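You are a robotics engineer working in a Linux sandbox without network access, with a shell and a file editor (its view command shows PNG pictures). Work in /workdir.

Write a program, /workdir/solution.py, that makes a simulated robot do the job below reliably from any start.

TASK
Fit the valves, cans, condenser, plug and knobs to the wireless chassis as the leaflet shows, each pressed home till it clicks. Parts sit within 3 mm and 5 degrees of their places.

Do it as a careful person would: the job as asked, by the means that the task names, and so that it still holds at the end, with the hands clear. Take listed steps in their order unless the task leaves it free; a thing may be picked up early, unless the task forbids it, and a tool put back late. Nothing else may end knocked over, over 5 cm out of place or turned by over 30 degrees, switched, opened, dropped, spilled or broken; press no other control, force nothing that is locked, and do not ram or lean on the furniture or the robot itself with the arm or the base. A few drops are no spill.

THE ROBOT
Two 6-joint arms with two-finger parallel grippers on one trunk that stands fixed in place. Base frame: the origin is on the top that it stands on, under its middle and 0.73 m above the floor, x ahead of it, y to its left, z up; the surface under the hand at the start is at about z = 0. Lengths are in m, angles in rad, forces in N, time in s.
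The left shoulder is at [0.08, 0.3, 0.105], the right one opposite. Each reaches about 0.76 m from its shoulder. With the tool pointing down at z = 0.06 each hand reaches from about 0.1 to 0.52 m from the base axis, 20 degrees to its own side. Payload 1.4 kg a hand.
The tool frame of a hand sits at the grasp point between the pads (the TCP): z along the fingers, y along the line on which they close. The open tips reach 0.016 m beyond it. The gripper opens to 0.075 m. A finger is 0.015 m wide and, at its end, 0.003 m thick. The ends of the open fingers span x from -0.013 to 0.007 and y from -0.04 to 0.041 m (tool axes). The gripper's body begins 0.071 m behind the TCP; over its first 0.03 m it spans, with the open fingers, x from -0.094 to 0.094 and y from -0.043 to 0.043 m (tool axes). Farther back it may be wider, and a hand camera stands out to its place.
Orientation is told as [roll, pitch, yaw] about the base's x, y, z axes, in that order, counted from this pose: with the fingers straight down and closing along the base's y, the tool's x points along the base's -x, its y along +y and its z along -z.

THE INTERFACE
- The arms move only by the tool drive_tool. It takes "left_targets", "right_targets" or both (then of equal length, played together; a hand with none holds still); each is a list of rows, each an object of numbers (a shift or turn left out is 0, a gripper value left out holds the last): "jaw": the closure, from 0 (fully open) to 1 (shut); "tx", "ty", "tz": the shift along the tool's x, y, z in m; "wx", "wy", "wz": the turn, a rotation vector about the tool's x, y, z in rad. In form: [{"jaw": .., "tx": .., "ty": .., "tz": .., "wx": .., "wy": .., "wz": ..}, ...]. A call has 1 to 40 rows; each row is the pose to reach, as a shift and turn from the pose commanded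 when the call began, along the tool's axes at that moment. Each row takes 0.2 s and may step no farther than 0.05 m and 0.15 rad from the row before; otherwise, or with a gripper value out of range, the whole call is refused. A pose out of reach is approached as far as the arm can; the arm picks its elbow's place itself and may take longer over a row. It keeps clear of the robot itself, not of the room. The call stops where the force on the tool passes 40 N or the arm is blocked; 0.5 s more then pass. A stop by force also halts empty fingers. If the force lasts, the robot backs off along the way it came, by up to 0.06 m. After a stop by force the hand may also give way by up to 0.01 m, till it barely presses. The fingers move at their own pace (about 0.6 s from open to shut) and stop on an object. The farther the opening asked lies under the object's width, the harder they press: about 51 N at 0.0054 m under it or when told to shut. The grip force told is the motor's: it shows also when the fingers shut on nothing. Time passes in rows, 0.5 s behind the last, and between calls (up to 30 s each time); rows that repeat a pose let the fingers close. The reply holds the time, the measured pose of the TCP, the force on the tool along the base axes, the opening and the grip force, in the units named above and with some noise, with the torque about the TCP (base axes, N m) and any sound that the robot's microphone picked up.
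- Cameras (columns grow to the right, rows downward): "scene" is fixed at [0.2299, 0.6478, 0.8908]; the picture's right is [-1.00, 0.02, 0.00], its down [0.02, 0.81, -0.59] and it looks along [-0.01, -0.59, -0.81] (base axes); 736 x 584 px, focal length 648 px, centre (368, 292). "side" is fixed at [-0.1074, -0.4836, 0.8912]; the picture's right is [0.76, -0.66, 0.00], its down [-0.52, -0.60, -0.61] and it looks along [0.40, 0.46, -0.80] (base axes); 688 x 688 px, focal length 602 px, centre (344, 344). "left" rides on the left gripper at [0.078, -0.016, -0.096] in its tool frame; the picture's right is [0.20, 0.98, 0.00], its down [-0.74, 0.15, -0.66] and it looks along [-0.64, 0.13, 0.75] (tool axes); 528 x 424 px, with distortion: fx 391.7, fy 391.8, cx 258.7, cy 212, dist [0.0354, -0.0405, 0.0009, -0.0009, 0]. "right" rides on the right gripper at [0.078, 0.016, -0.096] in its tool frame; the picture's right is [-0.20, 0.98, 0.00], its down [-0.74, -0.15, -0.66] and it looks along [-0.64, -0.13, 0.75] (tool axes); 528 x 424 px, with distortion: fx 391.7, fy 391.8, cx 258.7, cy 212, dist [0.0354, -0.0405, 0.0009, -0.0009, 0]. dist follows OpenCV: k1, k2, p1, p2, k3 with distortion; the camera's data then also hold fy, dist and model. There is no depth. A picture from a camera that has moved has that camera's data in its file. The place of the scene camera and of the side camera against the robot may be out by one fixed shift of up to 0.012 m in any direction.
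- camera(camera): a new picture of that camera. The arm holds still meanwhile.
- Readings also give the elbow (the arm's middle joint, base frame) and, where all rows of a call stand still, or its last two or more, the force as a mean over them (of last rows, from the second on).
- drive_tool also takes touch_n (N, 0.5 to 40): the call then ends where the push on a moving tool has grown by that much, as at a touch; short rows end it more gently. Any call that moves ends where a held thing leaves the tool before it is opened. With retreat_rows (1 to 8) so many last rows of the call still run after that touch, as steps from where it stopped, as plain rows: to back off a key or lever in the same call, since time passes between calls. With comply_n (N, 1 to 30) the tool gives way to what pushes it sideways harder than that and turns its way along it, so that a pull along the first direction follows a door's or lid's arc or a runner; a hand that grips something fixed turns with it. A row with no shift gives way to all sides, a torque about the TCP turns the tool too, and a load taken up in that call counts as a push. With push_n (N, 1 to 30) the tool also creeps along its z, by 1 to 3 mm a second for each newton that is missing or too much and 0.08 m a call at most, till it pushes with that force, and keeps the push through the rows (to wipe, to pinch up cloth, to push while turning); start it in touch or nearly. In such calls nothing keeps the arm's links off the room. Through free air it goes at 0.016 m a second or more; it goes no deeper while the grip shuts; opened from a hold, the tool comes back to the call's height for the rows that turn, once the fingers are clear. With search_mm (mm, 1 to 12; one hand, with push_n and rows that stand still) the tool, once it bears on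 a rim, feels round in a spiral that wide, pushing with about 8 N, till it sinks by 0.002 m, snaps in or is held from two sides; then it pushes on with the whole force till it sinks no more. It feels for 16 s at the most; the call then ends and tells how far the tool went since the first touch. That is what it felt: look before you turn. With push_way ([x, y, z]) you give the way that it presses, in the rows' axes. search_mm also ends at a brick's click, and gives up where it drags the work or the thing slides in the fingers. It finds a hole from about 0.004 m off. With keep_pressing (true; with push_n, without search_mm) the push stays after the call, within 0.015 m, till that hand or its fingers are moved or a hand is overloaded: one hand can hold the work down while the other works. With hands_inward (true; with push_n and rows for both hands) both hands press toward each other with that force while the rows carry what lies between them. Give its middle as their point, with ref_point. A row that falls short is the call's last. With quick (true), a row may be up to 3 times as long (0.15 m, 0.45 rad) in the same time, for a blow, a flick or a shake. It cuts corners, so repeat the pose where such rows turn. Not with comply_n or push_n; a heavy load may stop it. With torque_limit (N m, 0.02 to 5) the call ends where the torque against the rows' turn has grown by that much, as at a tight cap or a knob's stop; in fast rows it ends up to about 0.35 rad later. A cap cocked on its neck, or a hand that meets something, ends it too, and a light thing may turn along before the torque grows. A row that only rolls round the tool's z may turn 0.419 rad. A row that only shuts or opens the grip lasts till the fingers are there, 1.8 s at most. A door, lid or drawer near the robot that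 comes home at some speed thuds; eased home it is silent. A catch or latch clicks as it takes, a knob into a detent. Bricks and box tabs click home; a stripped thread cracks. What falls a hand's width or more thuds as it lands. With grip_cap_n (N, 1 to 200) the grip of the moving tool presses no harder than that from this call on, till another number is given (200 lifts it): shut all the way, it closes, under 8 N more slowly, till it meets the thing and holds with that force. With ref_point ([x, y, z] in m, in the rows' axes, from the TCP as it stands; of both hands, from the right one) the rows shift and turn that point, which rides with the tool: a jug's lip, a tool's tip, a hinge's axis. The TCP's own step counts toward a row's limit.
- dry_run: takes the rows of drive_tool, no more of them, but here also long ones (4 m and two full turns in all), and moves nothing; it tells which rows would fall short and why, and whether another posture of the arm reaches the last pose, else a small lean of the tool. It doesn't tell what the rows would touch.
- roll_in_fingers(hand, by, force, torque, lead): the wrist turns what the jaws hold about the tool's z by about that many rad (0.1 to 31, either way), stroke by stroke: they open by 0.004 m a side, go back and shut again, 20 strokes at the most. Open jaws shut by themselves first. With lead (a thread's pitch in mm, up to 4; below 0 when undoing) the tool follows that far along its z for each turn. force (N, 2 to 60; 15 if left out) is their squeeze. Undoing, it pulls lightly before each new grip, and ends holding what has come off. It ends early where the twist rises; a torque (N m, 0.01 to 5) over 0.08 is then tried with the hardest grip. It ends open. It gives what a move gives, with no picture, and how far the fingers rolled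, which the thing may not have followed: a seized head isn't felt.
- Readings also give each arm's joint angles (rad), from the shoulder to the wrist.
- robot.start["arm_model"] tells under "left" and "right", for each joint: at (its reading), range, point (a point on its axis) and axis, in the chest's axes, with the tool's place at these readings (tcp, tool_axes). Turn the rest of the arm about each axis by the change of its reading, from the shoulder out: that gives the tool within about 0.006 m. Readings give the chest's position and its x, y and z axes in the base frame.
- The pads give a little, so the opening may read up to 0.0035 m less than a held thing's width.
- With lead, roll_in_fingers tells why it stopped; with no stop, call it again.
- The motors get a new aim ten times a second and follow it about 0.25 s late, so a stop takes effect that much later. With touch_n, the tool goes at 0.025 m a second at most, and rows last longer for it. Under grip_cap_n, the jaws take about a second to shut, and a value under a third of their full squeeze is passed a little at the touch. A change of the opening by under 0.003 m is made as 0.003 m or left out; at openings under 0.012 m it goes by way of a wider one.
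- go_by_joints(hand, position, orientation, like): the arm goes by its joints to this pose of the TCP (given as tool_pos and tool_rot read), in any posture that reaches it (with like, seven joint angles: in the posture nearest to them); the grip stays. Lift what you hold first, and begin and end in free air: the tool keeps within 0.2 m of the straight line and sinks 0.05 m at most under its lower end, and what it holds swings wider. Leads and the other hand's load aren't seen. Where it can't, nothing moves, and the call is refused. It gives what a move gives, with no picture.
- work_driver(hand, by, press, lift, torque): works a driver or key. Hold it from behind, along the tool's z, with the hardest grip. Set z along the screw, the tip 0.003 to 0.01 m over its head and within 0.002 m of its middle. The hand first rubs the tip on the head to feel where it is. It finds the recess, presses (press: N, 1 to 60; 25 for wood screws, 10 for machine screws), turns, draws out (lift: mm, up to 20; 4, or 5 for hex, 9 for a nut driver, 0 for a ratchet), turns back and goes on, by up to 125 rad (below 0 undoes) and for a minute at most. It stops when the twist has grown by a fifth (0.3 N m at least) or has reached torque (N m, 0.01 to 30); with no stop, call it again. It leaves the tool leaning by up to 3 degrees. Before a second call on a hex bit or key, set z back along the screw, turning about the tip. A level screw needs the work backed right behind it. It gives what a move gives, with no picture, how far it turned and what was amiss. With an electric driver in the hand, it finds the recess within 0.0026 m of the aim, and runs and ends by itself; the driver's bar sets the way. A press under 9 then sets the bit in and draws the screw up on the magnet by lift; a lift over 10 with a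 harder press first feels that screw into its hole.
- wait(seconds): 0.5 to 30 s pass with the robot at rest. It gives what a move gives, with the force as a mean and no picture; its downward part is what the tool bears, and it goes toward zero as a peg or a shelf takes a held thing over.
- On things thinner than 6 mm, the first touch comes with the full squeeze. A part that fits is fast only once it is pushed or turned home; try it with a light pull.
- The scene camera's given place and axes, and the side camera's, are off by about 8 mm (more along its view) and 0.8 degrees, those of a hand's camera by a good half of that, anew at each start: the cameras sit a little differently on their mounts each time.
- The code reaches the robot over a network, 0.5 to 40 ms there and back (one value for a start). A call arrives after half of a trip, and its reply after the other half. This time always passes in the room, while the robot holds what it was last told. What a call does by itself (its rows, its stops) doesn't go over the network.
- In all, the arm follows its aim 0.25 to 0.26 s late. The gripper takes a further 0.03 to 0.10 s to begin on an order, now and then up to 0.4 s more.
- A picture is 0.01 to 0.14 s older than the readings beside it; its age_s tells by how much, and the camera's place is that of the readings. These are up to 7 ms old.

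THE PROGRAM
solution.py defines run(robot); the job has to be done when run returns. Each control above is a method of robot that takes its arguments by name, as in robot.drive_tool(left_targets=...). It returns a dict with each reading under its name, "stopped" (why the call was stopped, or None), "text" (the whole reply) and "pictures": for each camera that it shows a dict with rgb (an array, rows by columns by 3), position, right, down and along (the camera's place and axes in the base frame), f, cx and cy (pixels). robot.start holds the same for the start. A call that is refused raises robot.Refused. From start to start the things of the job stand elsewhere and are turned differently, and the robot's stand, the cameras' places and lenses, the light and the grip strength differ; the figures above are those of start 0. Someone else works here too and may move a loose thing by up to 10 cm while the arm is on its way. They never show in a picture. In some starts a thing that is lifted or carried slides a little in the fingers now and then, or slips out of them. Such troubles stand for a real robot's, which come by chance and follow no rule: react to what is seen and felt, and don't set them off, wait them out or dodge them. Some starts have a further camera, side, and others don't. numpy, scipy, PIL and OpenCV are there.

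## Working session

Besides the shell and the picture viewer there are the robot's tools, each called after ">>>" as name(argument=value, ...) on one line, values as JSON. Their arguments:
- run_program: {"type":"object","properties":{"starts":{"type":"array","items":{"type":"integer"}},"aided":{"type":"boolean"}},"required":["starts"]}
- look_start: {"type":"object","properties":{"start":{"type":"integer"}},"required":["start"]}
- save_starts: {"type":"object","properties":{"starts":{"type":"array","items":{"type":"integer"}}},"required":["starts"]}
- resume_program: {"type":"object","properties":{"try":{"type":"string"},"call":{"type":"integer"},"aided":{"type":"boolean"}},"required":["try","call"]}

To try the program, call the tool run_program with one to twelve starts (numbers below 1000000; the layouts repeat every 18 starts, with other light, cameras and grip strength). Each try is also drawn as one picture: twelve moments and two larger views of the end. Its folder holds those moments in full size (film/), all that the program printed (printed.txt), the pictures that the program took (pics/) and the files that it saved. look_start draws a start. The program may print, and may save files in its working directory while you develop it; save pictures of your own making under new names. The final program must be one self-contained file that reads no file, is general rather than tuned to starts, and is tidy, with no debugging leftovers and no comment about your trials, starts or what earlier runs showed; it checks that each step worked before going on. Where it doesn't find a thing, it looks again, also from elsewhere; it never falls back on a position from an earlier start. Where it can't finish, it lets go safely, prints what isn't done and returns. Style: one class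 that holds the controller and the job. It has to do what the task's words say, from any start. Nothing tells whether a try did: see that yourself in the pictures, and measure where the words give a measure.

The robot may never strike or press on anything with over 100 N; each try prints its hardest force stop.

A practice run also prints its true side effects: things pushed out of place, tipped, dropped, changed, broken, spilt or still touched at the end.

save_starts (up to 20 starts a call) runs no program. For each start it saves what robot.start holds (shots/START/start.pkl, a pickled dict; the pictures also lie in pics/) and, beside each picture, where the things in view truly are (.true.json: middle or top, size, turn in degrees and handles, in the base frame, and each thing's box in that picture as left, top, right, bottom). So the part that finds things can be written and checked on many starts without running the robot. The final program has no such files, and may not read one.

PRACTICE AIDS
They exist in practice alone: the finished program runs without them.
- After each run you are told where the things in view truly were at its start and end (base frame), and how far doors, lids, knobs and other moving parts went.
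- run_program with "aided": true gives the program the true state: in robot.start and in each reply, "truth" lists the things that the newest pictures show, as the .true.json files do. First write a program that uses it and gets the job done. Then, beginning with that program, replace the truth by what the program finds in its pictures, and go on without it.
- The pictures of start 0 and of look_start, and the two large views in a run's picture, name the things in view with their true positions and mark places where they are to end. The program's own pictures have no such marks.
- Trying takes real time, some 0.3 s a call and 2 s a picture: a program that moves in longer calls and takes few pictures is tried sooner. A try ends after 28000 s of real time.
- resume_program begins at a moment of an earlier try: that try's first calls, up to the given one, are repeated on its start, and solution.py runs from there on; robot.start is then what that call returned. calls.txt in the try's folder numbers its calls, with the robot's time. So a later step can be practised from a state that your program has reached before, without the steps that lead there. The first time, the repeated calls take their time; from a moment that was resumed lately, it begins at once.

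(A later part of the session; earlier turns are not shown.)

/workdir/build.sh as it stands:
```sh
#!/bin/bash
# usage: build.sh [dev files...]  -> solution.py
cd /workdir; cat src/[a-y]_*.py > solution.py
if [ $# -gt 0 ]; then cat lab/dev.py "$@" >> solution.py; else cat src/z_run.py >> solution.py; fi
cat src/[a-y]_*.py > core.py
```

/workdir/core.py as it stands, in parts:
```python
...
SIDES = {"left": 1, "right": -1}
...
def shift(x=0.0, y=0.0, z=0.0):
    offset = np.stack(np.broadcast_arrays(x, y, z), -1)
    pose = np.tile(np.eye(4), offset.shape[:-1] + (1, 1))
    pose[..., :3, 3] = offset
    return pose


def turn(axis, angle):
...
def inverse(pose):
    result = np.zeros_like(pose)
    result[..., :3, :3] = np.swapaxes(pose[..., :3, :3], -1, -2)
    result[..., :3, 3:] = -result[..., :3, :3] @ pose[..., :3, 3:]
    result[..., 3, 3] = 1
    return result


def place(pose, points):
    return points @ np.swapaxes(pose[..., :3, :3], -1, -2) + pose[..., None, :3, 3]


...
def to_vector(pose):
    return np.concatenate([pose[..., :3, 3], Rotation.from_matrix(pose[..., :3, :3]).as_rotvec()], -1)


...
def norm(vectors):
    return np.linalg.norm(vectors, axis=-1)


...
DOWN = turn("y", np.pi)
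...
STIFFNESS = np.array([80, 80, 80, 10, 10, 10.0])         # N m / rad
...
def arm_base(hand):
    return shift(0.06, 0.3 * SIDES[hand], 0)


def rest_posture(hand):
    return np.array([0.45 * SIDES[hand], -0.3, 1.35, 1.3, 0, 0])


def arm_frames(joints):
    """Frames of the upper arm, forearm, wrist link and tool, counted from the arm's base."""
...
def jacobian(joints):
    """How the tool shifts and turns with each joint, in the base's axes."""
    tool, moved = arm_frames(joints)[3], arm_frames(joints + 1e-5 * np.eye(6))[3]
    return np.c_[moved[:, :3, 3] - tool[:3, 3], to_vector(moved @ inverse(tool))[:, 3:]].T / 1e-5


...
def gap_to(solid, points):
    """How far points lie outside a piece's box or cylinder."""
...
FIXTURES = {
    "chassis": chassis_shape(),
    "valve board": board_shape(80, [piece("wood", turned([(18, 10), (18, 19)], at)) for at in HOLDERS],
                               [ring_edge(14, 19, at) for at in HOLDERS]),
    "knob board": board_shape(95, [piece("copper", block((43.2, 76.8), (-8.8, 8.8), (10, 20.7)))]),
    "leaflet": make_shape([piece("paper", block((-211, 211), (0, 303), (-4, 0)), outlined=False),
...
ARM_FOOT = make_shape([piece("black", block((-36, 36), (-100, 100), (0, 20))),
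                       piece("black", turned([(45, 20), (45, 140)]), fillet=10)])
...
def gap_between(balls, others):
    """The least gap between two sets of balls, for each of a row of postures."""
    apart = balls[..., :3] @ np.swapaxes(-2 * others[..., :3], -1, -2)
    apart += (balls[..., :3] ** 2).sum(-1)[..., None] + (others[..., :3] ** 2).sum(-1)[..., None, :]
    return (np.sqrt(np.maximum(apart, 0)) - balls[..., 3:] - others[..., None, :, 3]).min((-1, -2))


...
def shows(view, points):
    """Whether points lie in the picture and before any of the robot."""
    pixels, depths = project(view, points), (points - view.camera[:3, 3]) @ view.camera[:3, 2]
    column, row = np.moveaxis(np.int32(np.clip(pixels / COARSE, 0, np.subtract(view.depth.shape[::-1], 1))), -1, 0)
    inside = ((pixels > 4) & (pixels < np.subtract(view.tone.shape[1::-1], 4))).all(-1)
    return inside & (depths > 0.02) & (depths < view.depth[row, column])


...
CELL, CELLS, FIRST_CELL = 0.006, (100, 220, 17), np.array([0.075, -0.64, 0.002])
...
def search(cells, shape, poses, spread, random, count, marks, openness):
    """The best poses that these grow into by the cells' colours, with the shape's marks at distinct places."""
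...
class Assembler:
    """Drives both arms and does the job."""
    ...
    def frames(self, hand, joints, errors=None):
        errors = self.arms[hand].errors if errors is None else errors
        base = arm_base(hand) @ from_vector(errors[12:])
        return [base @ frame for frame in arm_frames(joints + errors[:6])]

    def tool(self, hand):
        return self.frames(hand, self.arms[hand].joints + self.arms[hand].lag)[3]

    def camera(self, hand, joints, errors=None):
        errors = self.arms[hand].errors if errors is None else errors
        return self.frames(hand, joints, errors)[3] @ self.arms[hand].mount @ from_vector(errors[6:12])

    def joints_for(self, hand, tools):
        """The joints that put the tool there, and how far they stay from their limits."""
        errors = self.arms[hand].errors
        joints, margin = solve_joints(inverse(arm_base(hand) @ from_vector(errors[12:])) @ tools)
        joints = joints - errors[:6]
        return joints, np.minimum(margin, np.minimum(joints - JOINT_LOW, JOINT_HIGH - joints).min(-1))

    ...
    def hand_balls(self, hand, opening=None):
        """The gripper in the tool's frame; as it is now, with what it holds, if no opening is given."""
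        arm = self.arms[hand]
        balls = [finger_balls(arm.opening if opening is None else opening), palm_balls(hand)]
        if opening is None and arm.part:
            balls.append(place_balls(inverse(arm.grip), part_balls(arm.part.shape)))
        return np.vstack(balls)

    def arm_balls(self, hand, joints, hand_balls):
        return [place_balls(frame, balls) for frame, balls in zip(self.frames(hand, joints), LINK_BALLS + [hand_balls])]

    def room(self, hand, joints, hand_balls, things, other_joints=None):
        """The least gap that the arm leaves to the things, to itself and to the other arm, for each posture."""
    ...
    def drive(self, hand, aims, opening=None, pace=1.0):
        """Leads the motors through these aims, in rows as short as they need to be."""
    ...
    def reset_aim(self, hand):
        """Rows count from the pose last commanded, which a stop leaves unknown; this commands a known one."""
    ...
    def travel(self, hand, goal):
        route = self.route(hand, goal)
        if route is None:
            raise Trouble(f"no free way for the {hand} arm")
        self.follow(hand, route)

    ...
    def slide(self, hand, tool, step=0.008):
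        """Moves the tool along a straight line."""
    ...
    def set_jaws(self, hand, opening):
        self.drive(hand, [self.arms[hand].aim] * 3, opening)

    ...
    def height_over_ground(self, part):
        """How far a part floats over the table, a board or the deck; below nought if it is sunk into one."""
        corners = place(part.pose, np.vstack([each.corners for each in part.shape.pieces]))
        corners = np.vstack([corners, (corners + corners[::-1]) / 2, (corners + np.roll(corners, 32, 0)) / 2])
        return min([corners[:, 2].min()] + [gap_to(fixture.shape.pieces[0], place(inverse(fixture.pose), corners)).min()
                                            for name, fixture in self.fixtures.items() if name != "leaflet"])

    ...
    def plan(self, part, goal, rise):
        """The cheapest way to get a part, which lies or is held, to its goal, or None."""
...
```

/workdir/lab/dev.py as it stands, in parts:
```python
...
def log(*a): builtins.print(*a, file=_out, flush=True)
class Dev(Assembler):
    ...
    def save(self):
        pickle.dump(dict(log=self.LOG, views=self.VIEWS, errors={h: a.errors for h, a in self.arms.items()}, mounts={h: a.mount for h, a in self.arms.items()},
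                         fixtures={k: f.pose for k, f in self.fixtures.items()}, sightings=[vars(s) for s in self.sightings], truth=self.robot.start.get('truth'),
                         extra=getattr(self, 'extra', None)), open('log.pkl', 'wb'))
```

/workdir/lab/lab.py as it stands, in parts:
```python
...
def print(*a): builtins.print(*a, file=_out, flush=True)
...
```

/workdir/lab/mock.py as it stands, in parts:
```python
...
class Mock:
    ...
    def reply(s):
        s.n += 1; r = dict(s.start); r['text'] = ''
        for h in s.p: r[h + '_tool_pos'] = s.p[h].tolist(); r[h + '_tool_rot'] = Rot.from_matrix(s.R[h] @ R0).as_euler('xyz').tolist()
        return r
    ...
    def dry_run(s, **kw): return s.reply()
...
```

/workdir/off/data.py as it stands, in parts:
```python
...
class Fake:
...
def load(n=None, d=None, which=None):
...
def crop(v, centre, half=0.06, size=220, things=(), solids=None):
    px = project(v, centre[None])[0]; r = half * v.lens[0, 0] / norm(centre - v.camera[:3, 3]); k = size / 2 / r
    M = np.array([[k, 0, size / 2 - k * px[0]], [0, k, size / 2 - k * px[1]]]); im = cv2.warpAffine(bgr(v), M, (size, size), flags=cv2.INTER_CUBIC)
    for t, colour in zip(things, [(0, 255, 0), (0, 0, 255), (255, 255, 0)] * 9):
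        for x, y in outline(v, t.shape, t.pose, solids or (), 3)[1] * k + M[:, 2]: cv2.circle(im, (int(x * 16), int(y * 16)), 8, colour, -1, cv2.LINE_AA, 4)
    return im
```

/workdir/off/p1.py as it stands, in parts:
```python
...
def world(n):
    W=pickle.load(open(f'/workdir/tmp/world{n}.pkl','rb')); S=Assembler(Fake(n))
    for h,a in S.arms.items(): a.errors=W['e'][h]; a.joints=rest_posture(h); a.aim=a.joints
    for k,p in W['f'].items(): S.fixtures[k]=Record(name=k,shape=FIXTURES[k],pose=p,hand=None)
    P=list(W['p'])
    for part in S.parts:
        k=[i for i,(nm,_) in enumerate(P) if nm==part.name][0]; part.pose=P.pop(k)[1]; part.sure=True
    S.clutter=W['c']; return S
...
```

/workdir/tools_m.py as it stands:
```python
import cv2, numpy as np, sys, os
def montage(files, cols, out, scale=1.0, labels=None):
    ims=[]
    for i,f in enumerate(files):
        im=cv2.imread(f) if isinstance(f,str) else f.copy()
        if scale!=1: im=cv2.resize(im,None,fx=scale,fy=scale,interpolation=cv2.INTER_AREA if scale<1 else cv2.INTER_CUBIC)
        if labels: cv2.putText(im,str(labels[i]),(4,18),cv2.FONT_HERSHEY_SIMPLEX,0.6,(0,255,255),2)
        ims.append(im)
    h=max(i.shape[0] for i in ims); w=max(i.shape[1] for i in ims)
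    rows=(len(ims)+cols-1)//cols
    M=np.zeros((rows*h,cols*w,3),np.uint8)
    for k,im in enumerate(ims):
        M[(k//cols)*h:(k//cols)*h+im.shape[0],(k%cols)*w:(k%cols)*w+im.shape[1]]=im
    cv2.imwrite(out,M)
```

```bash
cd /workdir/off; export OMP_NUM_THREADS=1; cat > p2.py <<'E'
from p1 import *
ims=[];lab=[]
for n,name,k in [(2,'can',0),(8,'red valve',0),(10,'red valve',0),(12,'condenser',0),(4,'red valve',0),(5,'red valve',0)]:
    S0,V=load(n); S=world(n); p=[q for q in S.parts if q.name==name][k]; c=(p.pose@shift(z=p.shape.length/2))[:3,3]
    vs=sorted([v for v in V if shows(v,c)],key=lambda v:norm(v.camera[:3,3]-c))[:3]
    for v in vs: ims.append(crop(v,c,0.08,260,[p])); lab.append(f'{n} {name}')
montage(ims,6,'/workdir/tmp/m.png',1,lab)
for n in range(18):
    S=world(n); p=S.parts[8]; print(n,(p.pose@shift(z=0.02))[:3,3].round(4),p.pose[2,:3].round(2), round(1000*S.height_over_ground(p),1))
E
python3 p2.py
```

```text
0 [ 0.3272 -0.288   0.0146] [-1.   -0.03 -0.07] -3.5
1 [ 0.4678 -0.3561  0.015 ] [-0.89  0.34 -0.31] 0.9
2 [ 0.2618 -0.3576  0.016 ] [-1.   -0.   -0.05] -1.5
3 [ 0.2694 -0.1694  0.0078] [-0.97 -0.01 -0.25] -2.2
4 [ 0.2449 -0.2261  0.0149] [-1.   -0.04 -0.07] -3.3
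5 [ 0.251  -0.3502  0.0141] [-1.   -0.06 -0.02] -2.2
6 [ 0.3008 -0.3536  0.0167] [-1.    0.09  0.04] -1.9
7 [ 0.3663 -0.3391  0.0155] [-0.99 -0.04 -0.16] -3.6
8 [ 0.3372 -0.2848  0.0287] [ 0.04 -0.05  1.  ] -1.6
9 [ 0.2099 -0.3779  0.0095] [-0.93  0.11 -0.36] -2.2
10 [ 0.3073 -0.2714  0.0161] [-1.    0.07 -0.05] -1.3
11 [ 0.3131 -0.2117  0.0153] [-1.    0.01 -0.02] -2.1
12 [ 0.3444 -0.2218  0.0121] [-0.85  0.52 -0.  ] -1.2
13 [ 0.3754 -0.1652  0.016 ] [-0.99  0.1   0.02] -2.6
14 [ 0.3061 -0.3525  0.0166] [-1.    0.09 -0.03] -2.0
15 [ 0.2276 -0.2737  0.0159] [-1.    0.05  0.03] -2.1
16 [ 0.3898 -0.3564  0.0161] [-1.   -0.04 -0.02] -1.6
17 [ 0.3393 -0.2865  0.0294] [ 0.   -0.01  1.  ] -0.7
```

View /workdir/tmp/m.png

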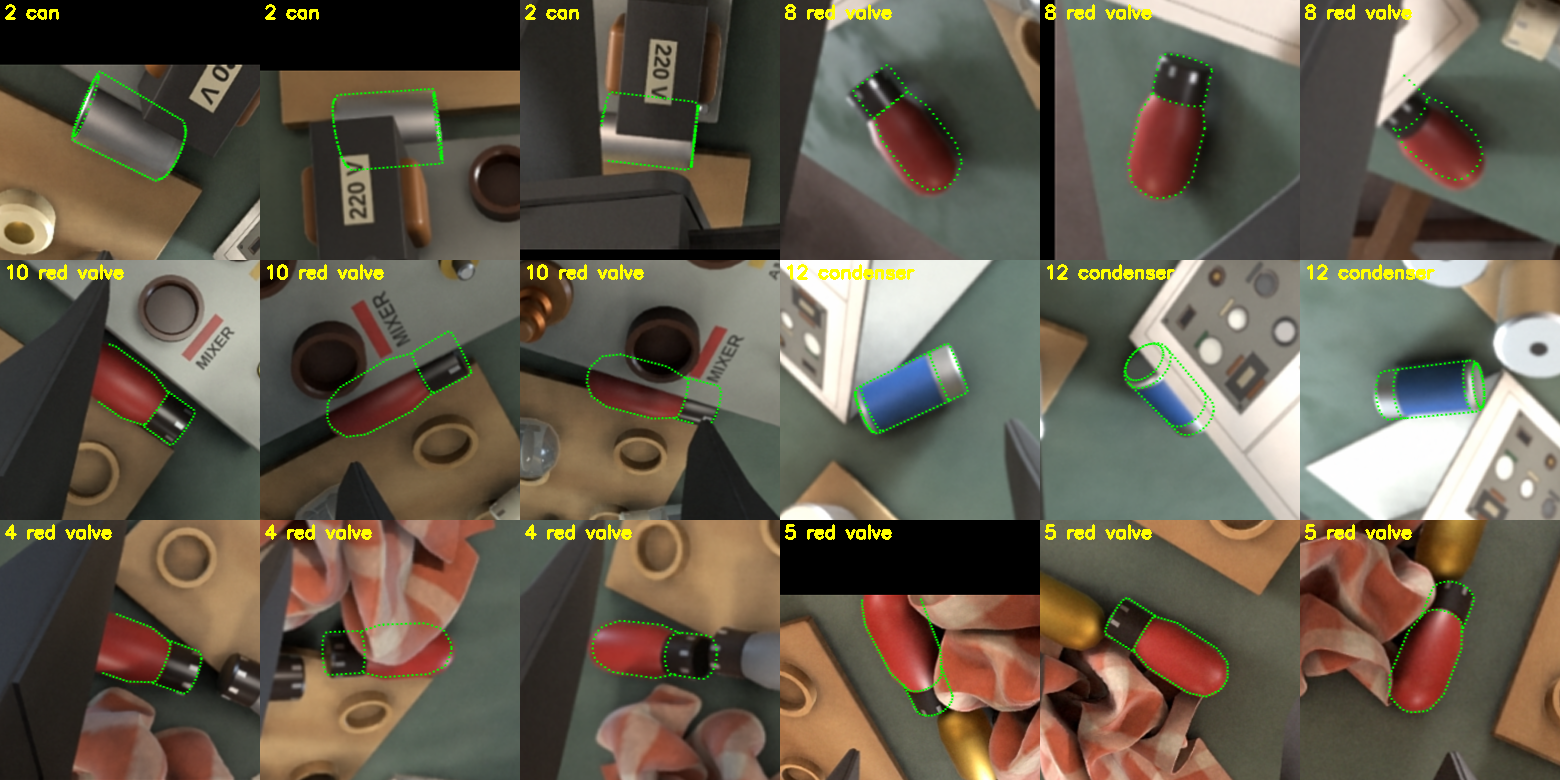

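```bash
cd /workdir
ls runs/011_start0 runs/012_start0; grep -n -B6 -A3 -i "block" runs/011_start0/printed.txt runs/011_start0/out.txt runs/012_start0/out.txt runs/013_start0/out.txt 2>/dev/null | cut -c1-260 | head -70
```

```text
runs/011_start0:
calls.txt
film
film.png
log.pkl
out.txt
pics
printed.txt
solution.py

runs/012_start0:
calls.txt
film
film.png
log.pkl
out.txt
pics
printed.txt
solution.py
runs/011_start0/out.txt-30-OFF (0, 0) [-2.  -1.3 -0.6] [-3.7 -1.2 -5. ] [-4.5 -2.  -5.9] [1.7, 1.5, 13.4]
runs/011_start0/out.txt-31-press 8 t 101.8 tcp [389.0193 -23.5282  97.2591] F [0.7, -0.2, 7.3] None open 0.0288 51.1 aim-q [-1. 43. 30. 40. -1. -1.]
runs/011_start0/out.txt-32-press 14 t 103.1 tcp [388.0328 -23.8563  95.9995] F [-0.2, -0.1, 12.8] None open 0.0288 51.5 aim-q [-1. 72. 49. 73. -2. -2.]
runs/011_start0/out.txt-33-press 20 t 104.4 tcp [386.6418 -24.4928  94.5997] F [-0.9, -0.1, 18.5] None open 0.0288 51.0 aim-q [ -1. 100.  76.  96.  -3.  -2.]
runs/011_start0/out.txt-34-press 26 t 105.8 tcp [384.6814 -24.9712  90.43  ] F [-1.5, 0.0, 22.7] None open 0.0288 50.7 aim-q [ -2. 129.  90. 127.  -5.  -2.]
runs/011_start0/out.txt-35-press 32 t 107.1 tcp [384.3147 -24.9265  86.3381] F [1.5, 0.3, 29.6] None open 0.0288 51.0 aim-q [ -1. 155. 116. 149.  -6.  -2.]
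runs/011_start0/out.txt:36:STOP right stopped in row 4 (right hand): the arm was blocked; the commanded pose is now the measured one
runs/011_start0/out.txt-37-   TEXT stops so far: 1
runs/011_start0/out.txt:38:   TEXT stopped in row 4 (right hand): the arm was blocked; the commanded pose is now the measured one
runs/011_start0/out.txt-39-press 37 t 108.6 tcp [389.2549 -22.5573  97.1144] F [0.7, 0.4, 4.1] None open 0.0288 51.0 aim-q [  2. 206. 151. 168.  -2.  -2.]
runs/011_start0/out.txt:40:   NEW {'stopped': 'stopped in row 4 (right hand): the arm was blocked; the commanded pose is now the measured one', 'stops so far': 1, 'stopped in row 4 (right hand)': 'the arm was blocked; the commanded pose is now the measured one
runs/011_start0/out.txt-41-{'name': 'blue condenser', 'centre': [0.39, -0.023, 0.082], 'size': [0.03, 0.03, 0.06], 'yaw': -44.0, 'tilt': 1, 'foot_top_z': [0.051, 0.112]}
runs/011_start0/out.txt-42-   TEXT stops so far: 1
runs/011_start0/out.txt-43-after stop t 109.5 tcp [389.4539 -22.4477  97.6909] F [0.2, -0.3, 4.5] [0.26, 0.39, 3.94] open 0.0288 51.4 aim-q [  2. 207. 151. 169.  -1.  -4.]
```

```bash
cd /workdir; cat > lab/t6.py <<'E'
def run(robot):
    S = Dev(robot); S.extra = []
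    try:
        for hand in SIDES:
            S.reset_aim(hand); S.slide(hand, shift(-0.03, 0, 0.06) @ S.tool(hand) @ turn('y', -0.25), 0.02)
        for hand in SIDES: S.travel(hand, rest_posture(hand))
        hand = 'left'; arm = S.arms[hand]; R = S.random; N = 6000
        tools = arm_base(hand) @ turn('z', R.uniform(-1.2, 1.0, N)) @ shift(R.uniform(0.07, 0.26, N), 0, R.uniform(0.01, 0.1, N)) @ turn('z', R.uniform(-3.2, 3.2, N)) @ turn('y', R.uniform(0, 0.8, N)) @ turn('z', R.uniform(-3.2, 3.2, N)) @ DOWN
        q, m = S.joints_for(hand, tools); q = q[m > 0.08]
        g = S.room(hand, q, S.hand_balls(hand, 0.05), []); q = q[g > 0.003][:480]
        left = list(range(len(q)))
        while left:
            cur, chunk, dist, ang = arm.aim, [], 0, 0
            while left and len(chunk) < 14:
                k = min(left, key=lambda k: np.abs(q[k] - cur).sum()); d = to_vector(inverse(arm_frames(cur)[3]) @ arm_frames(q[k])[3])
                dist += norm(d[:3]); ang += norm(d[3:])
                if dist > 3.5 or ang > 11: break
                left.remove(k); chunk.append(k); cur = q[k]
            steps = to_vector(inverse(arm_frames(arm.aim)[3]) @ arm_frames(q[chunk])[3]).tolist()
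            try:
                r = robot.dry_run(left_targets=[dict(zip(("tx", "ty", "tz", "wx", "wy", "wz"), s)) for s in steps])
                S.extra.append((q[chunk], {k: v for k, v in r.items() if k not in ('pictures', 'truth')}))
            except robot.Refused as e: log('refused', e)
        log(S.extra[3][1])
        S.clutter = np.full(CELLS, 1.0); S.fixtures['chassis'] = Record(shape=FIXTURES['chassis'], pose=shift(.33, .005) @ turn('z', -np.pi / 2), hand=None)
        for hand, lean, side in (('left', 0.7, 0), ('right', 0.1, 0.55)):
            arm = S.arms[hand]; p = np.array([0.17, 0.04 * SIDES[hand], 0.03]); az = np.arctan2(p[1] - 0.3 * SIDES[hand], p[0] - 0.06)
            T = shift(*p) @ turn('z', az) @ turn('y', -lean) @ turn('x', -side) @ DOWN
            if side and T[0, 2] < (T @ turn('x', 2 * side))[0, 2]: T = T @ turn('x', 2 * side)
            log(hand, T, S.joints_for(hand, T))
            S.set_jaws(hand, 0); S.travel(hand, S.joints_for(hand, shift(z=0.06) @ T)[0]); S.slide(hand, shift(z=-0.022) @ T)
            try:
                for f in (4, 7, 10, 13, 16, 19, 22, 25, 28, 31, 34):
                    lever = S.tool(hand)[:3, 2] * 0.015; F = np.array([0, 0, -f]); d = jacobian(arm.joints).T @ np.r_[F, np.cross(lever, F)] / STIFFNESS
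                    aim = arm.joints + d; log(f, 'want', (d * 1000).round(), (to_vector(inverse(arm_frames(arm.joints)[3]) @ arm_frames(aim)[3]) * 1000).round())
                    S.drive(hand, [(arm.aim + aim) / 2, aim, aim, aim])
                    log('    got', ((arm.aim - arm.joints) * 1000).round(), S.reply[hand + '_force'], (S.tool(hand)[:3, 3] * 1000).round(1))
                S.drive(hand, [arm.joints], pace=0.4)
            except Trouble as e: log('trouble', e)
            S.slide(hand, shift(z=0.07) @ S.tool(hand)); S.travel(hand, rest_posture(hand))
    finally: S.save()
E
./build.sh lab/t6.py; python3 lab/mock.py 2>&1 | tail -5; cut -c1-200 /tmp/mock/out.txt | sed -n 2,20p
```

```text
ok 78 calls
left [[-0.298   0.921   0.251   0.17  ]
 [ 0.7044  0.3896 -0.5933  0.04  ]
 [-0.6442  0.     -0.7648  0.03  ]
 [ 0.      0.      0.      1.    ]] (array([-1.1706, -0.3252,  2.6008,  0.166 ,  0.    , -0.    ]), np.float64(0.45322938292589177))
4 want [ 0. 13. 17. 51. -0. -0.] [23. -0. -1.  0. 81.  0.]
    got [-0. -0. -0.  0.  0. -0.] [0.3, -0.1, 0.1] [160.9  60.  -12.9]
7 want [-0. 22. 27. 76. -0. -0.] [ 36.  -0.  -2.   0. 125.   0.]
    got [-0. -0. -0.  0.  0. -0.] [0.3, -0.1, 0.1] [149.   88.2 -32.1]
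10 want [-0. 27. 34. 79. -0. -0.] [ 41.  -0.  -1.   0. 140.   0.]
    got [-0. -0.  0.  0.  0. -0.] [0.3, -0.1, 0.1] [134.9 121.8 -50. ]
13 want [-0. 29. 37. 57. -0. -0.] [ 37.  -0.   1.   0. 122.   0.]
    got [-0.  0. -0.  0.  0. -0.] [0.3, -0.1, 0.1] [121.6 153.1 -63.4]
16 want [ 0. 28. 37. 19. -0. -0.] [27. -0.  4.  0. 84. -0.]
    got [-0. -0. -0.  0.  0. -0.] [0.3, -0.1, 0.1] [111.7 176.7 -73. ]
19 want [ -0.  27.  35. -19.  -0.  -0.] [17. -0.  6.  0. 44. -0.]
    got [-0. -0. -0.  0. -0. -0.] [0.3, -0.1, 0.1] [105.2 192.1 -80.9]
22 want [ -0.  27.  34. -47.  -0.  -0.] [10. -0.  7.  0. 15. -0.]
    got [-0. -0. -0.  0.  0. -0.] [0.3, -0.1, 0.1] [101.5 200.7 -88.6]
25 want [  0.  28.  34. -63.  -0.  -0.] [ 6. -0.  7.  0. -1. -0.]
```

>>> run_program(starts=[0], aided=true)

```text
start 0: the program crashed; ended at 34 s after 52 calls; force stops 0; side effects: none; picture: runs/018_start0/film.png
truly, at the start (base frame, m): wireless chassis middle [0.33, 0.005, 0.04], turned -90.0 degrees; red valve middle [0.143, 0.346, 0.016], turned 139.0 degrees; gold valve middle [0.366, 0.211, 0.027], turned 35.0 degrees; grey valve middle [0.429, 0.383, 0.015], turned 86.0 degrees; slim glass valve middle [0.286, 0.193, 0.024], turned 128.0 degrees; fat glass valve middle [0.327, 0.369, 0.02], turned 83.0 degrees; screening can middle [0.413, -0.188, 0.029], turned 137.0 degrees; screening can middle [0.563, -0.345, 0.019], turned 152.0 degrees; blue condenser middle [0.415, -0.337, 0.04], turned -90.0 degrees; brown knob middle [0.263, -0.352, 0.02], turned 45.0 degrees; cream knob middle [0.303, -0.2, 0.02], turned -92.0 degrees; brown knob middle [0.243, -0.27, 0.02], turned -9.0 degrees; black voltage plug middle [0.342, -0.284, 0.017], turned -73.0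 degrees; valve board middle [0.34, 0.27, 0.01], turned -90.0 degrees; knob board middle [0.34, -0.275, 0.011], turned -90.0 degrees; checked cloth middle [0.33, 0.477, 0.022], its own corners [[0.297, 0.388, 0.001], [0.413, 0.452, 0.001], [0.427, 0.48, 0.001], [0.192, 0.529, 0.001]], 28% lying open
truly, at the end (base frame, m): wireless chassis middle [0.33, 0.005, 0.04], turned -90.0 degrees; red valve middle [0.143, 0.346, 0.016], turned 139.0 degrees; gold valve middle [0.366, 0.211, 0.027], turned 35.0 degrees; grey valve middle [0.429, 0.383, 0.015], turned 86.0 degrees; slim glass valve middle [0.286, 0.193, 0.024], turned 128.0 degrees; fat glass valve middle [0.327, 0.369, 0.02], turned 83.0 degrees; screening can middle [0.413, -0.188, 0.029], turned 137.0 degrees; screening can middle [0.563, -0.345, 0.019], turned 152.0 degrees; blue condenser middle [0.415, -0.337, 0.04], turned -90.0 degrees; brown knob middle [0.263, -0.352, 0.02], turned 45.0 degrees; cream knob middle [0.303, -0.2, 0.02], turned -92.0 degrees; brown knob middle [0.243, -0.27, 0.02], turned -9.0 degrees; black voltage plug middle [0.342, -0.284, 0.017], turned -73.0 degrees; knob board middle [0.34, -0.275, 0.011], turned -90.0 degrees; yellow shirt middle [0.317, -0.479, 0.024], its own corners (two of the hem, then the upper outer ends) [[0.221, -0.466, 0.005], [0.403, -0.391, 0.003], [0.36, -0.454, 0.008], [0.323, -0.534, 0.003]], the middle of its top edge [0.293, -0.413, 0.001], 20% lying open; checked cloth middle [0.33, 0.477, 0.022], its own corners [[0.297, 0.388, 0.001], [0.413, 0.452, 0.001], [0.427, 0.48, 0.001], [0.192, 0.529, 0.001]], 28% lying open
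Traceback (most recent call last):
  File "solution.py", line 1447, in run
    S.set_jaws(hand, 0); S.travel(hand, S.joints_for(hand, shift(z=0.06) @ T)[0]); S.slide(hand, shift(z=-0.022) @ T)
                         ~~~~~~~~^^^^^^^^^^^^^^^^^^^^^^^^^^^^^^^^^^^^^^^^^^^^^^^^
  File "solution.py", line 1000, in travel
    self.follow(hand, route)
    ~~~~~~~~~~~^^^^^^^^^^^^^
  File "solution.py", line 1009, in follow
    self.drive(hand, aims, pace=0.8)
    ~~~~~~~~~~^^^^^^^^^^^^^^^^^^^^^^
  File "solution.py", line 943, in drive
    raise Trouble(reason)
<run_path>.Trouble: a pose was out of reach
```

```bash
cd /workdir; cut -c1-1500 runs/018_start0/out.txt; python3 - <<'E'
import pickle,collections,re
L=pickle.load(open('runs/018_start0/log.pkl','rb'))
print(len(L['extra']))
for q,r in L['extra'][:3]: print(r['text'][:900]);print()
E
```

```text
refused row 13 goes too far
{'stopped': None, 'text': 'every row is in reach', 'every row is in reach': ''}
left [[-0.298   0.921   0.251   0.17  ]
 [ 0.7044  0.3896 -0.5933  0.04  ]
 [-0.6442  0.     -0.7648  0.03  ]
 [ 0.      0.      0.      1.    ]] (array([-1.1706, -0.3252,  2.6008,  0.166 ,  0.    , -0.    ]), np.float64(0.45322938292589177))
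4 want [-0. 13. 17. 51.  0.  0.] [23.  0. -0. -0. 81. -0.]
    got [-2. 17. 15. 49.  4. -5.] [-0.2, -0.1, 4.4] [167.9  45.1  15.6]
7 want [ 0. 23. 30. 89.  0.  0.] [ 41.  -0.  -2.   0. 142.  -1.]
  !! 22.1 ["left hand out of reach, approached as far as the arm can: row 2 (row 2: the arm would meet the robot's body; short by 0.011 m and 0.035 rad)"]
trouble a pose was out of reach
right [[-0.3877  0.1116  0.915   0.17  ]
 [-0.9164  0.0608 -0.3957 -0.04  ]
 [-0.0998 -0.9919  0.0787  0.03  ]
 [ 0.      0.      0.      1.    ]] (array([ 1.639 ,  1.2276,  1.4073,  2.248 , -1.0884,  1.8225]), np.float64(-0.7120287239136176))
  !! 33.3 ['right hand out of reach, approached as far as the arm can: row 9 (row 9: joint 4 at its end (1 is at the shoulder); short by 0.016 m and 0.07 rad)']
34
every row is in reach

every row is in reach

every row is in reach
```

```bash
cd /workdir; python3 - <<'E'
import pickle,collections,re,sys
sys.path.insert(0,'off')
from data import *
L=pickle.load(open('runs/018_start0/log.pkl','rb'))
S=Assembler(Fake(0))
k=0
for q,r in L['extra']:
    if r['text']!='every row is in reach':
        k+=1
        if k<5: print(r['text'][:700]);print()
print(k)
E
```

```text
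left hand would fall short: row 10, 11, 12 (row 10: the arm would meet the robot's body; short by 0.024 m and 0.192 rad; another posture of the arm reaches the last pose)

left hand would fall short: row 4 (row 4: the arm would meet the robot's body; short by 0.014 m and 0.035 rad; another posture of the arm reaches the last pose)

left hand would fall short: row 7 (row 7: the arm would meet the robot's body; short by 0.013 m and 0.087 rad; another posture of the arm reaches the last pose)

left hand would fall short: row 2, 3, 13 (row 2: the arm would meet the robot's body; short by 0.016 m and 0.07 rad; another posture of the arm reaches the last pose)

20
```

```bash
cd /workdir; cat > off/sc.py <<'E'
from data import *
import re
L=pickle.load(open('/workdir/runs/018_start0/log.pkl','rb'))
S=Assembler(Fake(0)); Q=[];B=[];Sh=[]
for q,r in L['extra']:
    bad=np.zeros(len(q),bool); sh=np.zeros(len(q)); m=re.search(r'short: row ([\d, to]+) \(',r['text'])
    if m:
        rows=[int(x) for x in re.findall(r'\d+',m.group(1))]; bad[np.array(rows)-1]=True
        if 'body' not in r['text']: print(r['text'])
        sh[rows[0]-1]=float(re.search(r'short by ([\d.]+)',r['text']).group(1))
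    Q.append(q);B.append(bad);Sh.append(sh)
Q=np.vstack(Q);B=np.concatenate(B);Sh=np.concatenate(Sh); print(len(Q),B.sum())
T=S.frames('left',Q)[3]; up,fo,wr,gr=S.arm_balls('left',Q,S.hand_balls('left',0.075))
g1=np.array([min(gap_to(e,place(inverse(arm_base('left')),b[:,:3])).__sub__(b[:,3]).min() for e in ARM_FOOT.pieces) for b in gr]); g2=gap_between(gr,up)
rel=place(inverse(arm_base('left')),T[:,:3,3]); r=np.hypot(rel[:,0],rel[:,1])
for k in np.argsort(np.minimum(g1,g2)):
    if B[k] or min(g1[k],g2[k])<0.022: print('BAD' if B[k] else '   ',Sh[k],'stand %.0f upper %.0f'%(g1[k]*1000,g2[k]*1000),T[k,:3,3].round(3),'r %.3f'%r[k],Q[k].round(2))
E
cd off; python3 sc.py
```

```text
left hand would fall short: row 1 (row 1: joint 4 at its end (1 is at the shoulder); short by 0.207 m and 0.942 rad; another posture of the arm reaches the last pose)
left hand would fall short: row 7, 8, 13, 14 (row 7: joint 6 at its end (1 is at the shoulder); short by 0.042 m and 2.775 rad; another posture of the arm reaches the last pose)
left hand would fall short: row 1, 2 (row 1: joint 4 at its end (1 is at the shoulder); short by 0.107 m and 0.559 rad; another posture of the arm reaches the last pose)
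466 87
BAD 0.0 stand -6 upper -18 [0.122 0.241 0.039] r 0.085 [-0.79 -0.34  2.49  1.27  0.25 -1.14]
BAD 0.0 stand -4 upper -16 [0.157 0.35  0.053] r 0.110 [ 0.86 -0.73  2.57  1.24  0.01 -1.36]
BAD 0.023 stand -6 upper -15 [0.172 0.323 0.054] r 0.115 [ 0.02 -0.82  2.59  1.19  0.37 -1.32]
BAD 0.027 stand -2 upper -10 [0.132 0.22  0.034] r 0.108 [-0.54 -0.55  2.58  1.1   0.01 -0.86]
BAD 0.0 stand -8 upper -9 [0.159 0.332 0.079] r 0.104 [ 0.79 -0.73  2.48  1.36 -0.03 -1.33]
BAD 0.0 stand 5 upper -8 [0.177 0.259 0.056] r 0.125 [ 0.1  -0.66  2.55  1.24 -0.05 -1.56]
BAD 0.0 stand 5 upper -7 [0.165 0.258 0.041] r 0.113 [-0.07 -0.63  2.58  1.18  0.05 -1.34]
BAD 0.066 stand 5 upper -5 [0.163 0.225 0.066] r 0.128 [ 0.2  -0.3   2.49  1.36 -0.32 -1.45]
BAD 0.014 stand 6 upper -5 [0.142 0.275 0.031] r 0.086 [-0.16 -0.51  2.58  1.12  0.07 -0.54]
BAD 0.0 stand 6 upper -4 [0.111 0.211 0.041] r 0.103 [-1.   -0.49  2.52  1.14  0.15 -0.78]
BAD 0.0 stand -3 upper -3 [0.141 0.221 0.087] r 0.114 [-0.63 -0.75  2.43  1.26  0.11 -0.91]
BAD 0.019 stand -3 upper -1 [0.157 0.368 0.098] r 0.118 [ 0.83 -0.85  2.43  1.27  0.06 -1.01]
BAD 0.0 stand 9 upper -3 [0.164 0.367 0.057] r 0.124 [-0.03 -0.39  2.48  1.34  0.68 -1.72]
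BAD 0.0 stand 6 upper 1 [0.162 0.303 0.091] r 0.102 [ 0.45 -0.47  2.35  1.4  -0.04 -0.92]
BAD 0.032 stand 14 upper 3 [0.174 0.306 0.033] r 0.114 [ 0.58  0.01  2.4   1.4  -0.09 -1.92]
BAD 0.001 stand 5 upper 3 [0.181 0.4   0.052] r 0.157 [-0.07 -1.2   2.86  0.94  0.46  1.14]
BAD 0.0 stand 8 upper 3 [0.15  0.362 0.028] r 0.109 [ 1.26 -0.25  2.55  1.12 -0.2  -0.93]
BAD 0.02 stand 4 upper 3 [0.161 0.382 0.063] r 0.130 [ 0.28 -0.47  2.45  1.34  0.05  1.85]
BAD 0.013 stand 3 upper 13 [0.116 0.347 0.058] r 0.073 [ 1.01  0.04  2.35  1.41 -0.32  0.8 ]
BAD 0.0 stand 14 upper 4 [0.185 0.211 0.059] r 0.153 [-0.98 -0.67  2.55  1.15  0.08  1.82]
    0.0 stand 25 upper 4 [0.191 0.418 0.1  ] r 0.176 [ 0.07 -0.26  2.33  1.14  0.7   0.04]
BAD 0.0 stand 17 upper 4 [0.153 0.197 0.054] r 0.139 [-1.28 -0.59  2.54  1.18  0.09  1.56]
BAD 0.0 stand 12 upper 4 [0.125 0.218 0.095] r 0.105 [-0.56 -0.55  2.34  1.45  0.05 -1.32]
    0.0 stand 16 upper 4 [0.175 0.208 0.026] r 0.147 [-0.83 -0.07  2.35  1.03  0.07  0.27]
BAD 0.011 stand 9 upper 5 [0.179 0.312 0.065] r 0.120 [ 0.83 -0.32  2.47  1.25 -0.31 -0.77]
BAD 0.0 stand 16 upper 5 [0.115 0.168 0.038] r 0.143 [-1.44 -0.57  2.57  1.14 -0.03  1.85]
BAD 0.0 stand 5 upper 7 [0.119 0.191 0.031] r 0.123 [-1.   -0.61  2.61  0.95  0.04 -0.4 ]
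BAD 0.0 stand 15 upper 5 [0.186 0.29  0.061] r 0.127 [ 0.06 -0.66  2.5   1.24 -0.36  1.58]
BAD 0.0 stand 12 upper 5 [0.186 0.296 0.031] r 0.126 [ 0.62 -0.35  2.58  1.15 -0.21 -1.41]
    0.0 stand 5 upper 37 [0.146 0.402 0.026] r 0.133 [ 1.34  0.11  2.33  1.16 -0.2  -0.67]
BAD 0.0 stand 14 upper 5 [0.202 0.285 0.074] r 0.142 [-0.71 -1.    2.65  1.1   0.26  1.16]
BAD 0.02 stand 7 upper 6 [0.148 0.264 0.064] r 0.095 [-1.06  0.18  2.32  1.41  0.22  0.54]
BAD 0.011 stand 16 upper 6 [0.259 0.326 0.061] r 0.201 [ 0.23 -0.7   2.6   0.64 -0.09 -0.15]
    0.0 stand 17 upper 6 [0.184 0.305 0.035] r 0.124 [-0.08 -0.48  2.53  1.05 -0.11  0.87]
BAD 0.0 stand 11 upper 6 [0.115 0.203 0.088] r 0.112 [-1.04 -0.66  2.39  1.39  0.25 -1.52]
    0.0 stand 43 upper 7 [0.165 0.252 0.075] r 0.116 [-0.24 -0.11  2.24  1.35 -0.25  0.49]
    0.0 stand 18 upper 7 [0.155 0.151 0.025] r 0.177 [-1.02 -0.23  2.42  0.84  0.03 -0.05]
BAD 0.0 stand 10 upper 8 [0.224 0.239 0.035] r 0.175 [-0.98 -1.11  2.93  0.72  0.39  1.2 ]
    0.0 stand 14 upper 8 [0.174 0.387 0.026] r 0.143 [ 0.63 -0.16  2.4   0.99  0.07 -0.18]
    0.0 stand 20 upper 9 [0.147 0.153 0.081] r 0.170 [-1.28 -0.38  2.31  1.06  0.21  0.17]
BAD 0.0 stand 14 upper 9 [0.165 0.344 0.093] r 0.113 [ 0.67 -0.61  2.36  1.41  0.08 -1.44]
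BAD 0.0 stand 12 upper 9 [0.181 0.343 0.088] r 0.128 [ 0.65 -0.68  2.42  1.35  0.03 -1.64]
    0.0 stand 35 upper 9 [0.21  0.312 0.061] r 0.150 [ 0.33 -0.11  2.25  1.17 -0.25  0.1 ]
    0.0 stand 44 upper 9 [0.172 0.334 0.039] r 0.117 [ 0.57  0.37  2.16  1.35 -0.22  0.12]
    0.0 stand 22 upper 10 [0.179 0.205 0.057] r 0.152 [-0.7  -0.23  2.31  1.1   0.04 -0.08]
BAD 0.016 stand 11 upper 11 [0.133 0.376 0.064] r 0.105 [ 0.98 -0.67  2.5   1.16 -0.01 -0.38]
    0.0 stand 14 upper 11 [0.136 0.3   0.047] r 0.076 [ 0.16  0.1   2.35  1.31  0.   -0.28]
BAD 0.0 stand 22 upper 11 [0.131 0.189 0.068] r 0.132 [-0.34 -0.54  2.52  1.11 -0.43 -0.31]
    0.0 stand 21 upper 11 [0.155 0.3   0.1  ] r 0.095 [ 0.25 -0.46  2.3   1.4  -0.03 -0.44]
    0.0 stand 11 upper 11 [0.169 0.223 0.089] r 0.134 [-0.77 -0.76  2.44  1.35  0.36 -1.97]
BAD 0.0 stand 13 upper 11 [0.18  0.294 0.095] r 0.121 [ 0.42 -0.65  2.4   1.36 -0.08 -1.29]
BAD 0.0 stand 21 upper 11 [0.116 0.206 0.083] r 0.109 [-0.64 -0.34  2.32  1.43 -0.01 -1.19]
BAD 0.0 stand 21 upper 11 [0.17  0.193 0.05 ] r 0.154 [-0.2  -0.45  2.54  1.15 -0.25 -1.63]
BAD 0.0 stand 15 upper 12 [0.123 0.156 0.085] r 0.157 [-0.88 -0.65  2.43  1.26 -0.01 -1.91]
BAD 0.0 stand 13 upper 12 [0.165 0.373 0.096] r 0.128 [ 0.7  -0.78  2.41  1.29  0.19 -1.36]
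BAD 0.207 stand 63 upper 12 [0.166 0.241 0.091] r 0.121 [-0.3   0.02  2.13  1.45 -0.16  0.03]
    0.0 stand 23 upper 12 [0.129 0.229 0.072] r 0.099 [-1.07  0.01  2.25  1.41  0.04  0.46]
    0.0 stand 28 upper 12 [0.203 0.225 0.06 ] r 0.161 [-0.52 -0.18  2.26  1.11  0.01  0.11]
BAD 0.0 stand 22 upper 12 [0.108 0.183 0.031] r 0.127 [-1.21 -0.42  2.52  1.05  0.23 -0.92]
    0.0 stand 13 upper 12 [0.157 0.331 0.084] r 0.101 [-0.08 -0.57  2.4   1.36  0.44 -0.96]
    0.0 stand 15 upper 13 [0.181 0.281 0.083] r 0.122 [-0.49 -0.47  2.36  1.28  0.04  0.85]
    0.0 stand 19 upper 13 [0.161 0.276 0.068] r 0.103 [-0.08 -0.54  2.44  1.22  0.03 -0.48]
    0.0 stand 17 upper 13 [0.149 0.214 0.082] r 0.124 [-0.73 -0.6   2.39  1.38  0.23 -1.73]
    0.0 stand 16 upper 13 [0.163 0.303 0.066] r 0.103 [ 0.31 -0.36  2.39  1.3  -0.36  0.84]
    0.0 stand 13 upper 14 [0.192 0.297 0.026] r 0.132 [ 0.14 -0.74  2.68  0.92  0.06 -0.84]
    0.0 stand 13 upper 15 [0.149 0.284 0.063] r 0.090 [ 0.29 -0.04  2.34  1.34 -0.18 -0.24]
    0.0 stand 14 upper 16 [0.18  0.291 0.025] r 0.120 [ 0.09 -0.39  2.54  0.98 -0.02 -0.39]
    0.0 stand 64 upper 14 [0.19  0.311 0.045] r 0.131 [ 0.08  0.25  2.13  1.33 -0.05  0.19]
BAD 0.0 stand 24 upper 14 [0.167 0.214 0.033] r 0.137 [-0.81 -0.59  2.58  1.1  -0.15  1.66]
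    0.0 stand 18 upper 14 [0.182 0.271 0.08 ] r 0.125 [ 0.05 -0.43  2.35  1.36 -0.46  1.4 ]
BAD 0.018 stand 23 upper 14 [0.149 0.225 0.051] r 0.116 [-0.58 -0.3   2.4   1.23 -0.29  0.96]
    0.0 stand 27 upper 14 [0.2   0.326 0.054] r 0.142 [ 0.45 -0.54  2.5   1.05 -0.03 -0.83]
    0.0 stand 21 upper 14 [0.135 0.392 0.089] r 0.118 [ 0.99 -0.53  2.34  1.39  0.18 -1.37]
    0.0 stand 23 upper 15 [0.229 0.21  0.094] r 0.191 [ 0.33 -0.31  2.49  1.24 -0.68 -1.69]
BAD 0.0 stand 24 upper 15 [0.134 0.197 0.062] r 0.127 [-1.17 -0.46  2.42  1.28 -0.09  1.48]
    0.0 stand 46 upper 15 [0.15  0.402 0.062] r 0.136 [ 0.61  0.02  2.2   1.29  0.25 -0.2 ]
BAD 0.0 stand 23 upper 15 [0.152 0.384 0.036] r 0.125 [ 1.25 -0.29  2.5   1.14 -0.13 -1.12]
BAD 0.0 stand 18 upper 16 [0.134 0.188 0.09 ] r 0.134 [-0.6  -0.68  2.42  1.3  -0.04 -1.49]
    0.0 stand 24 upper 16 [0.17  0.154 0.046] r 0.183 [-1.14 -0.16  2.31  0.96  0.23  0.05]
    0.0 stand 19 upper 16 [0.156 0.348 0.071] r 0.108 [ 0.49 -0.46  2.39  1.26 -0.18  0.7 ]
BAD 0.154 stand 19 upper 16 [0.151 0.421 0.042] r 0.151 [ 0.51 -0.95  2.75  0.98  0.11  1.51]
    0.0 stand 22 upper 16 [0.192 0.357 0.08 ] r 0.143 [ 0.01 -0.57  2.42  1.28  0.07  1.6 ]
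BAD 0.0 stand 16 upper 18 [0.183 0.372 0.031] r 0.143 [ 1.19 -0.54  2.67  1.03 -0.28 -1.39]
    0.0 stand 24 upper 16 [0.125 0.235 0.059] r 0.092 [-0.61 -0.25  2.39  1.28  0.02 -0.44]
BAD 0.051 stand 27 upper 17 [0.212 0.188 0.086] r 0.189 [-1.1  -0.3   2.31  1.02  0.5   0.14]
    0.0 stand 23 upper 17 [0.208 0.287 0.094] r 0.149 [ 0.11 -0.48  2.3   1.19 -0.33  0.65]
BAD 0.024 stand 17 upper 23 [0.124 0.357 0.033] r 0.086 [ 0.69  0.21  2.31  1.33  0.21 -0.82]
    0.0 stand 19 upper 18 [0.242 0.214 0.07 ] r 0.202 [ 0.08 -0.35  2.45  0.81 -0.66  0.03]
    0.0 stand 26 upper 18 [0.183 0.319 0.065] r 0.124 [ 0.11 -0.42  2.38  1.3  -0.23  1.43]
BAD 0.0 stand 25 upper 19 [0.189 0.401 0.053] r 0.163 [ 0.8  -1.02  2.73  0.98  0.12 -1.78]
    0.0 stand 35 upper 20 [0.226 0.255 0.067] r 0.172 [-0.26 -0.19  2.23  1.11 -0.07  0.25]
BAD 0.0 stand 32 upper 20 [0.188 0.288 0.027] r 0.129 [-0.11 -0.31  2.48  1.2  -0.24  1.73]
    0.0 stand 21 upper 32 [0.125 0.217 0.056] r 0.106 [-0.78  0.01  2.27  1.33  0.06 -0.55]
BAD 0.0 stand 21 upper 21 [0.166 0.164 0.054] r 0.172 [-0.69 -0.45  2.46  0.89 -0.17 -0.23]
    0.0 stand 21 upper 22 [0.154 0.403 0.087] r 0.139 [ 1.06 -0.55  2.37  1.2  -0.38  0.84]
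    0.0 stand 56 upper 22 [0.176 0.283 0.049] r 0.118 [-0.42  0.25  2.19  1.36  0.28 -0.33]
    0.0 stand 34 upper 22 [0.181 0.254 0.051] r 0.130 [ 0.07 -0.09  2.33  1.38 -0.58  1.62]
    0.0 stand 22 upper 22 [0.184 0.36  0.035] r 0.138 [ 0.63 -0.34  2.47  0.99 -0.06 -0.34]
BAD 0.0 stand 27 upper 22 [0.167 0.209 0.082] r 0.140 [-0.87 -0.62  2.41  1.28 -0.12  1.62]
BAD 0.0 stand 26 upper 22 [0.16  0.214 0.08 ] r 0.132 [-0.79 -0.51  2.36  1.3  -0.19  1.37]
BAD 0.0 stand 29 upper 23 [0.19  0.351 0.046] r 0.140 [ 1.16 -0.21  2.53  1.12 -0.42 -0.9 ]
BAD 0.0 stand 36 upper 24 [0.205 0.376 0.041] r 0.164 [ 1.12  0.11  2.32  1.36 -0.35 -1.84]
BAD 0.0 stand 29 upper 24 [0.168 0.189 0.083] r 0.155 [-0.52 -0.56  2.39  1.28  0.   -1.79]
BAD 0.0 stand 25 upper 26 [0.124 0.197 0.048] r 0.122 [-1.45 -0.11  2.36  1.28  0.07  1.09]
BAD 0.0 stand 33 upper 27 [0.157 0.396 0.081] r 0.136 [ 0.99 -0.44  2.34  1.21  0.01 -0.72]
BAD 0.0 stand 40 upper 28 [0.185 0.228 0.036] r 0.145 [-0.49 -0.32  2.44  1.11  0.22 -1.29]
BAD 0.0 stand 40 upper 28 [0.209 0.249 0.063] r 0.157 [ 0.05 -0.43  2.42  1.2  -0.09 -1.57]
BAD 0.0 stand 34 upper 29 [0.17  0.177 0.079] r 0.165 [ 0.04 -0.91  2.73  0.97 -0.63 -1.  ]
BAD 0.0 stand 37 upper 29 [0.149 0.211 0.066] r 0.126 [-0.83 -0.18  2.27  1.4  -0.22  1.47]
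BAD 0.0 stand 31 upper 35 [0.17  0.167 0.057] r 0.172 [-0.   -0.02  2.51  1.15 -0.64 -1.23]
BAD 0.0 stand 41 upper 32 [0.127 0.15  0.052] r 0.164 [-0.74  0.33  2.07  1.34 -0.42  0.06]
BAD 0.0 stand 35 upper 32 [0.185 0.36  0.099] r 0.138 [ 0.7  -0.46  2.28  1.3  -0.   -0.88]
BAD 0.0 stand 51 upper 39 [0.232 0.207 0.055] r 0.195 [-0.28 -0.43  2.45  1.05 -0.01 -1.94]
BAD 0.0 stand 47 upper 42 [0.235 0.199 0.085] r 0.202 [-0.1  -1.    2.75  0.79 -0.26 -1.76]
BAD 0.0 stand 51 upper 45 [0.222 0.255 0.095] r 0.168 [ 0.25 -0.49  2.37  1.2  -0.26 -1.24]
BAD 0.0 stand 58 upper 46 [0.234 0.242 0.081] r 0.183 [ 0.4  -0.23  2.42  1.17 -0.54 -1.25]
BAD 0.0 stand 48 upper 46 [0.16  0.45  0.066] r 0.181 [ 1.65 -0.42  2.55  0.92 -0.54 -0.79]
BAD 0.0 stand 52 upper 46 [0.188 0.209 0.071] r 0.157 [-0.71 -0.35  2.31  1.3  -0.17  1.71]
BAD 0.0 stand 59 upper 50 [0.157 0.17  0.078] r 0.162 [-0.43 -0.11  2.25  1.24 -0.34 -0.57]
BAD 0.0 stand 64 upper 54 [0.179 0.416 0.066] r 0.166 [ 1.37 -0.07  2.31  1.26 -0.34 -1.15]
BAD 0.107 stand 65 upper 57 [0.217 0.261 0.099] r 0.162 [-0.01 -0.25  2.16  1.45  0.04 -1.68]
BAD 0.0 stand 69 upper 62 [0.141 0.124 0.042] r 0.193 [-1.18  0.46  1.84  1.42 -0.08  0.5 ]
BAD 0.0 stand 83 upper 72 [0.194 0.461 0.075] r 0.210 [ 0.74 -0.41  2.35  1.06 -0.09  1.74]
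BAD 0.0 stand 83 upper 72 [0.255 0.287 0.027] r 0.196 [ 0.16 -0.23  2.42  0.96 -0.   -1.59]
BAD 0.0 stand 78 upper 87 [0.179 0.133 0.077] r 0.205 [-0.76 -0.23  2.22  1.17  0.02 -1.52]
BAD 0.0 stand 106 upper 92 [0.235 0.414 0.093] r 0.209 [ 0.64 -0.11  2.04  1.4   0.17 -1.88]
BAD 0.0 stand 99 upper 96 [0.186 0.123 0.06 ] r 0.217 [-0.67 -0.15  2.25  0.94 -0.24 -0.56]
BAD 0.042 stand 107 upper 139 [0.173 0.072 0.036] r 0.254 [-1.12  0.24  1.93  1.27 -0.25  1.78]
BAD 0.0 stand 125 upper 112 [0.252 0.138 0.067] r 0.252 [-0.5  -0.16  2.21  1.02 -0.05 -1.72]
BAD 0.0 stand 153 upper 131 [0.299 0.269 0.055] r 0.241 [-0.23  0.24  1.88  1.37 -0.12  1.6 ]
```

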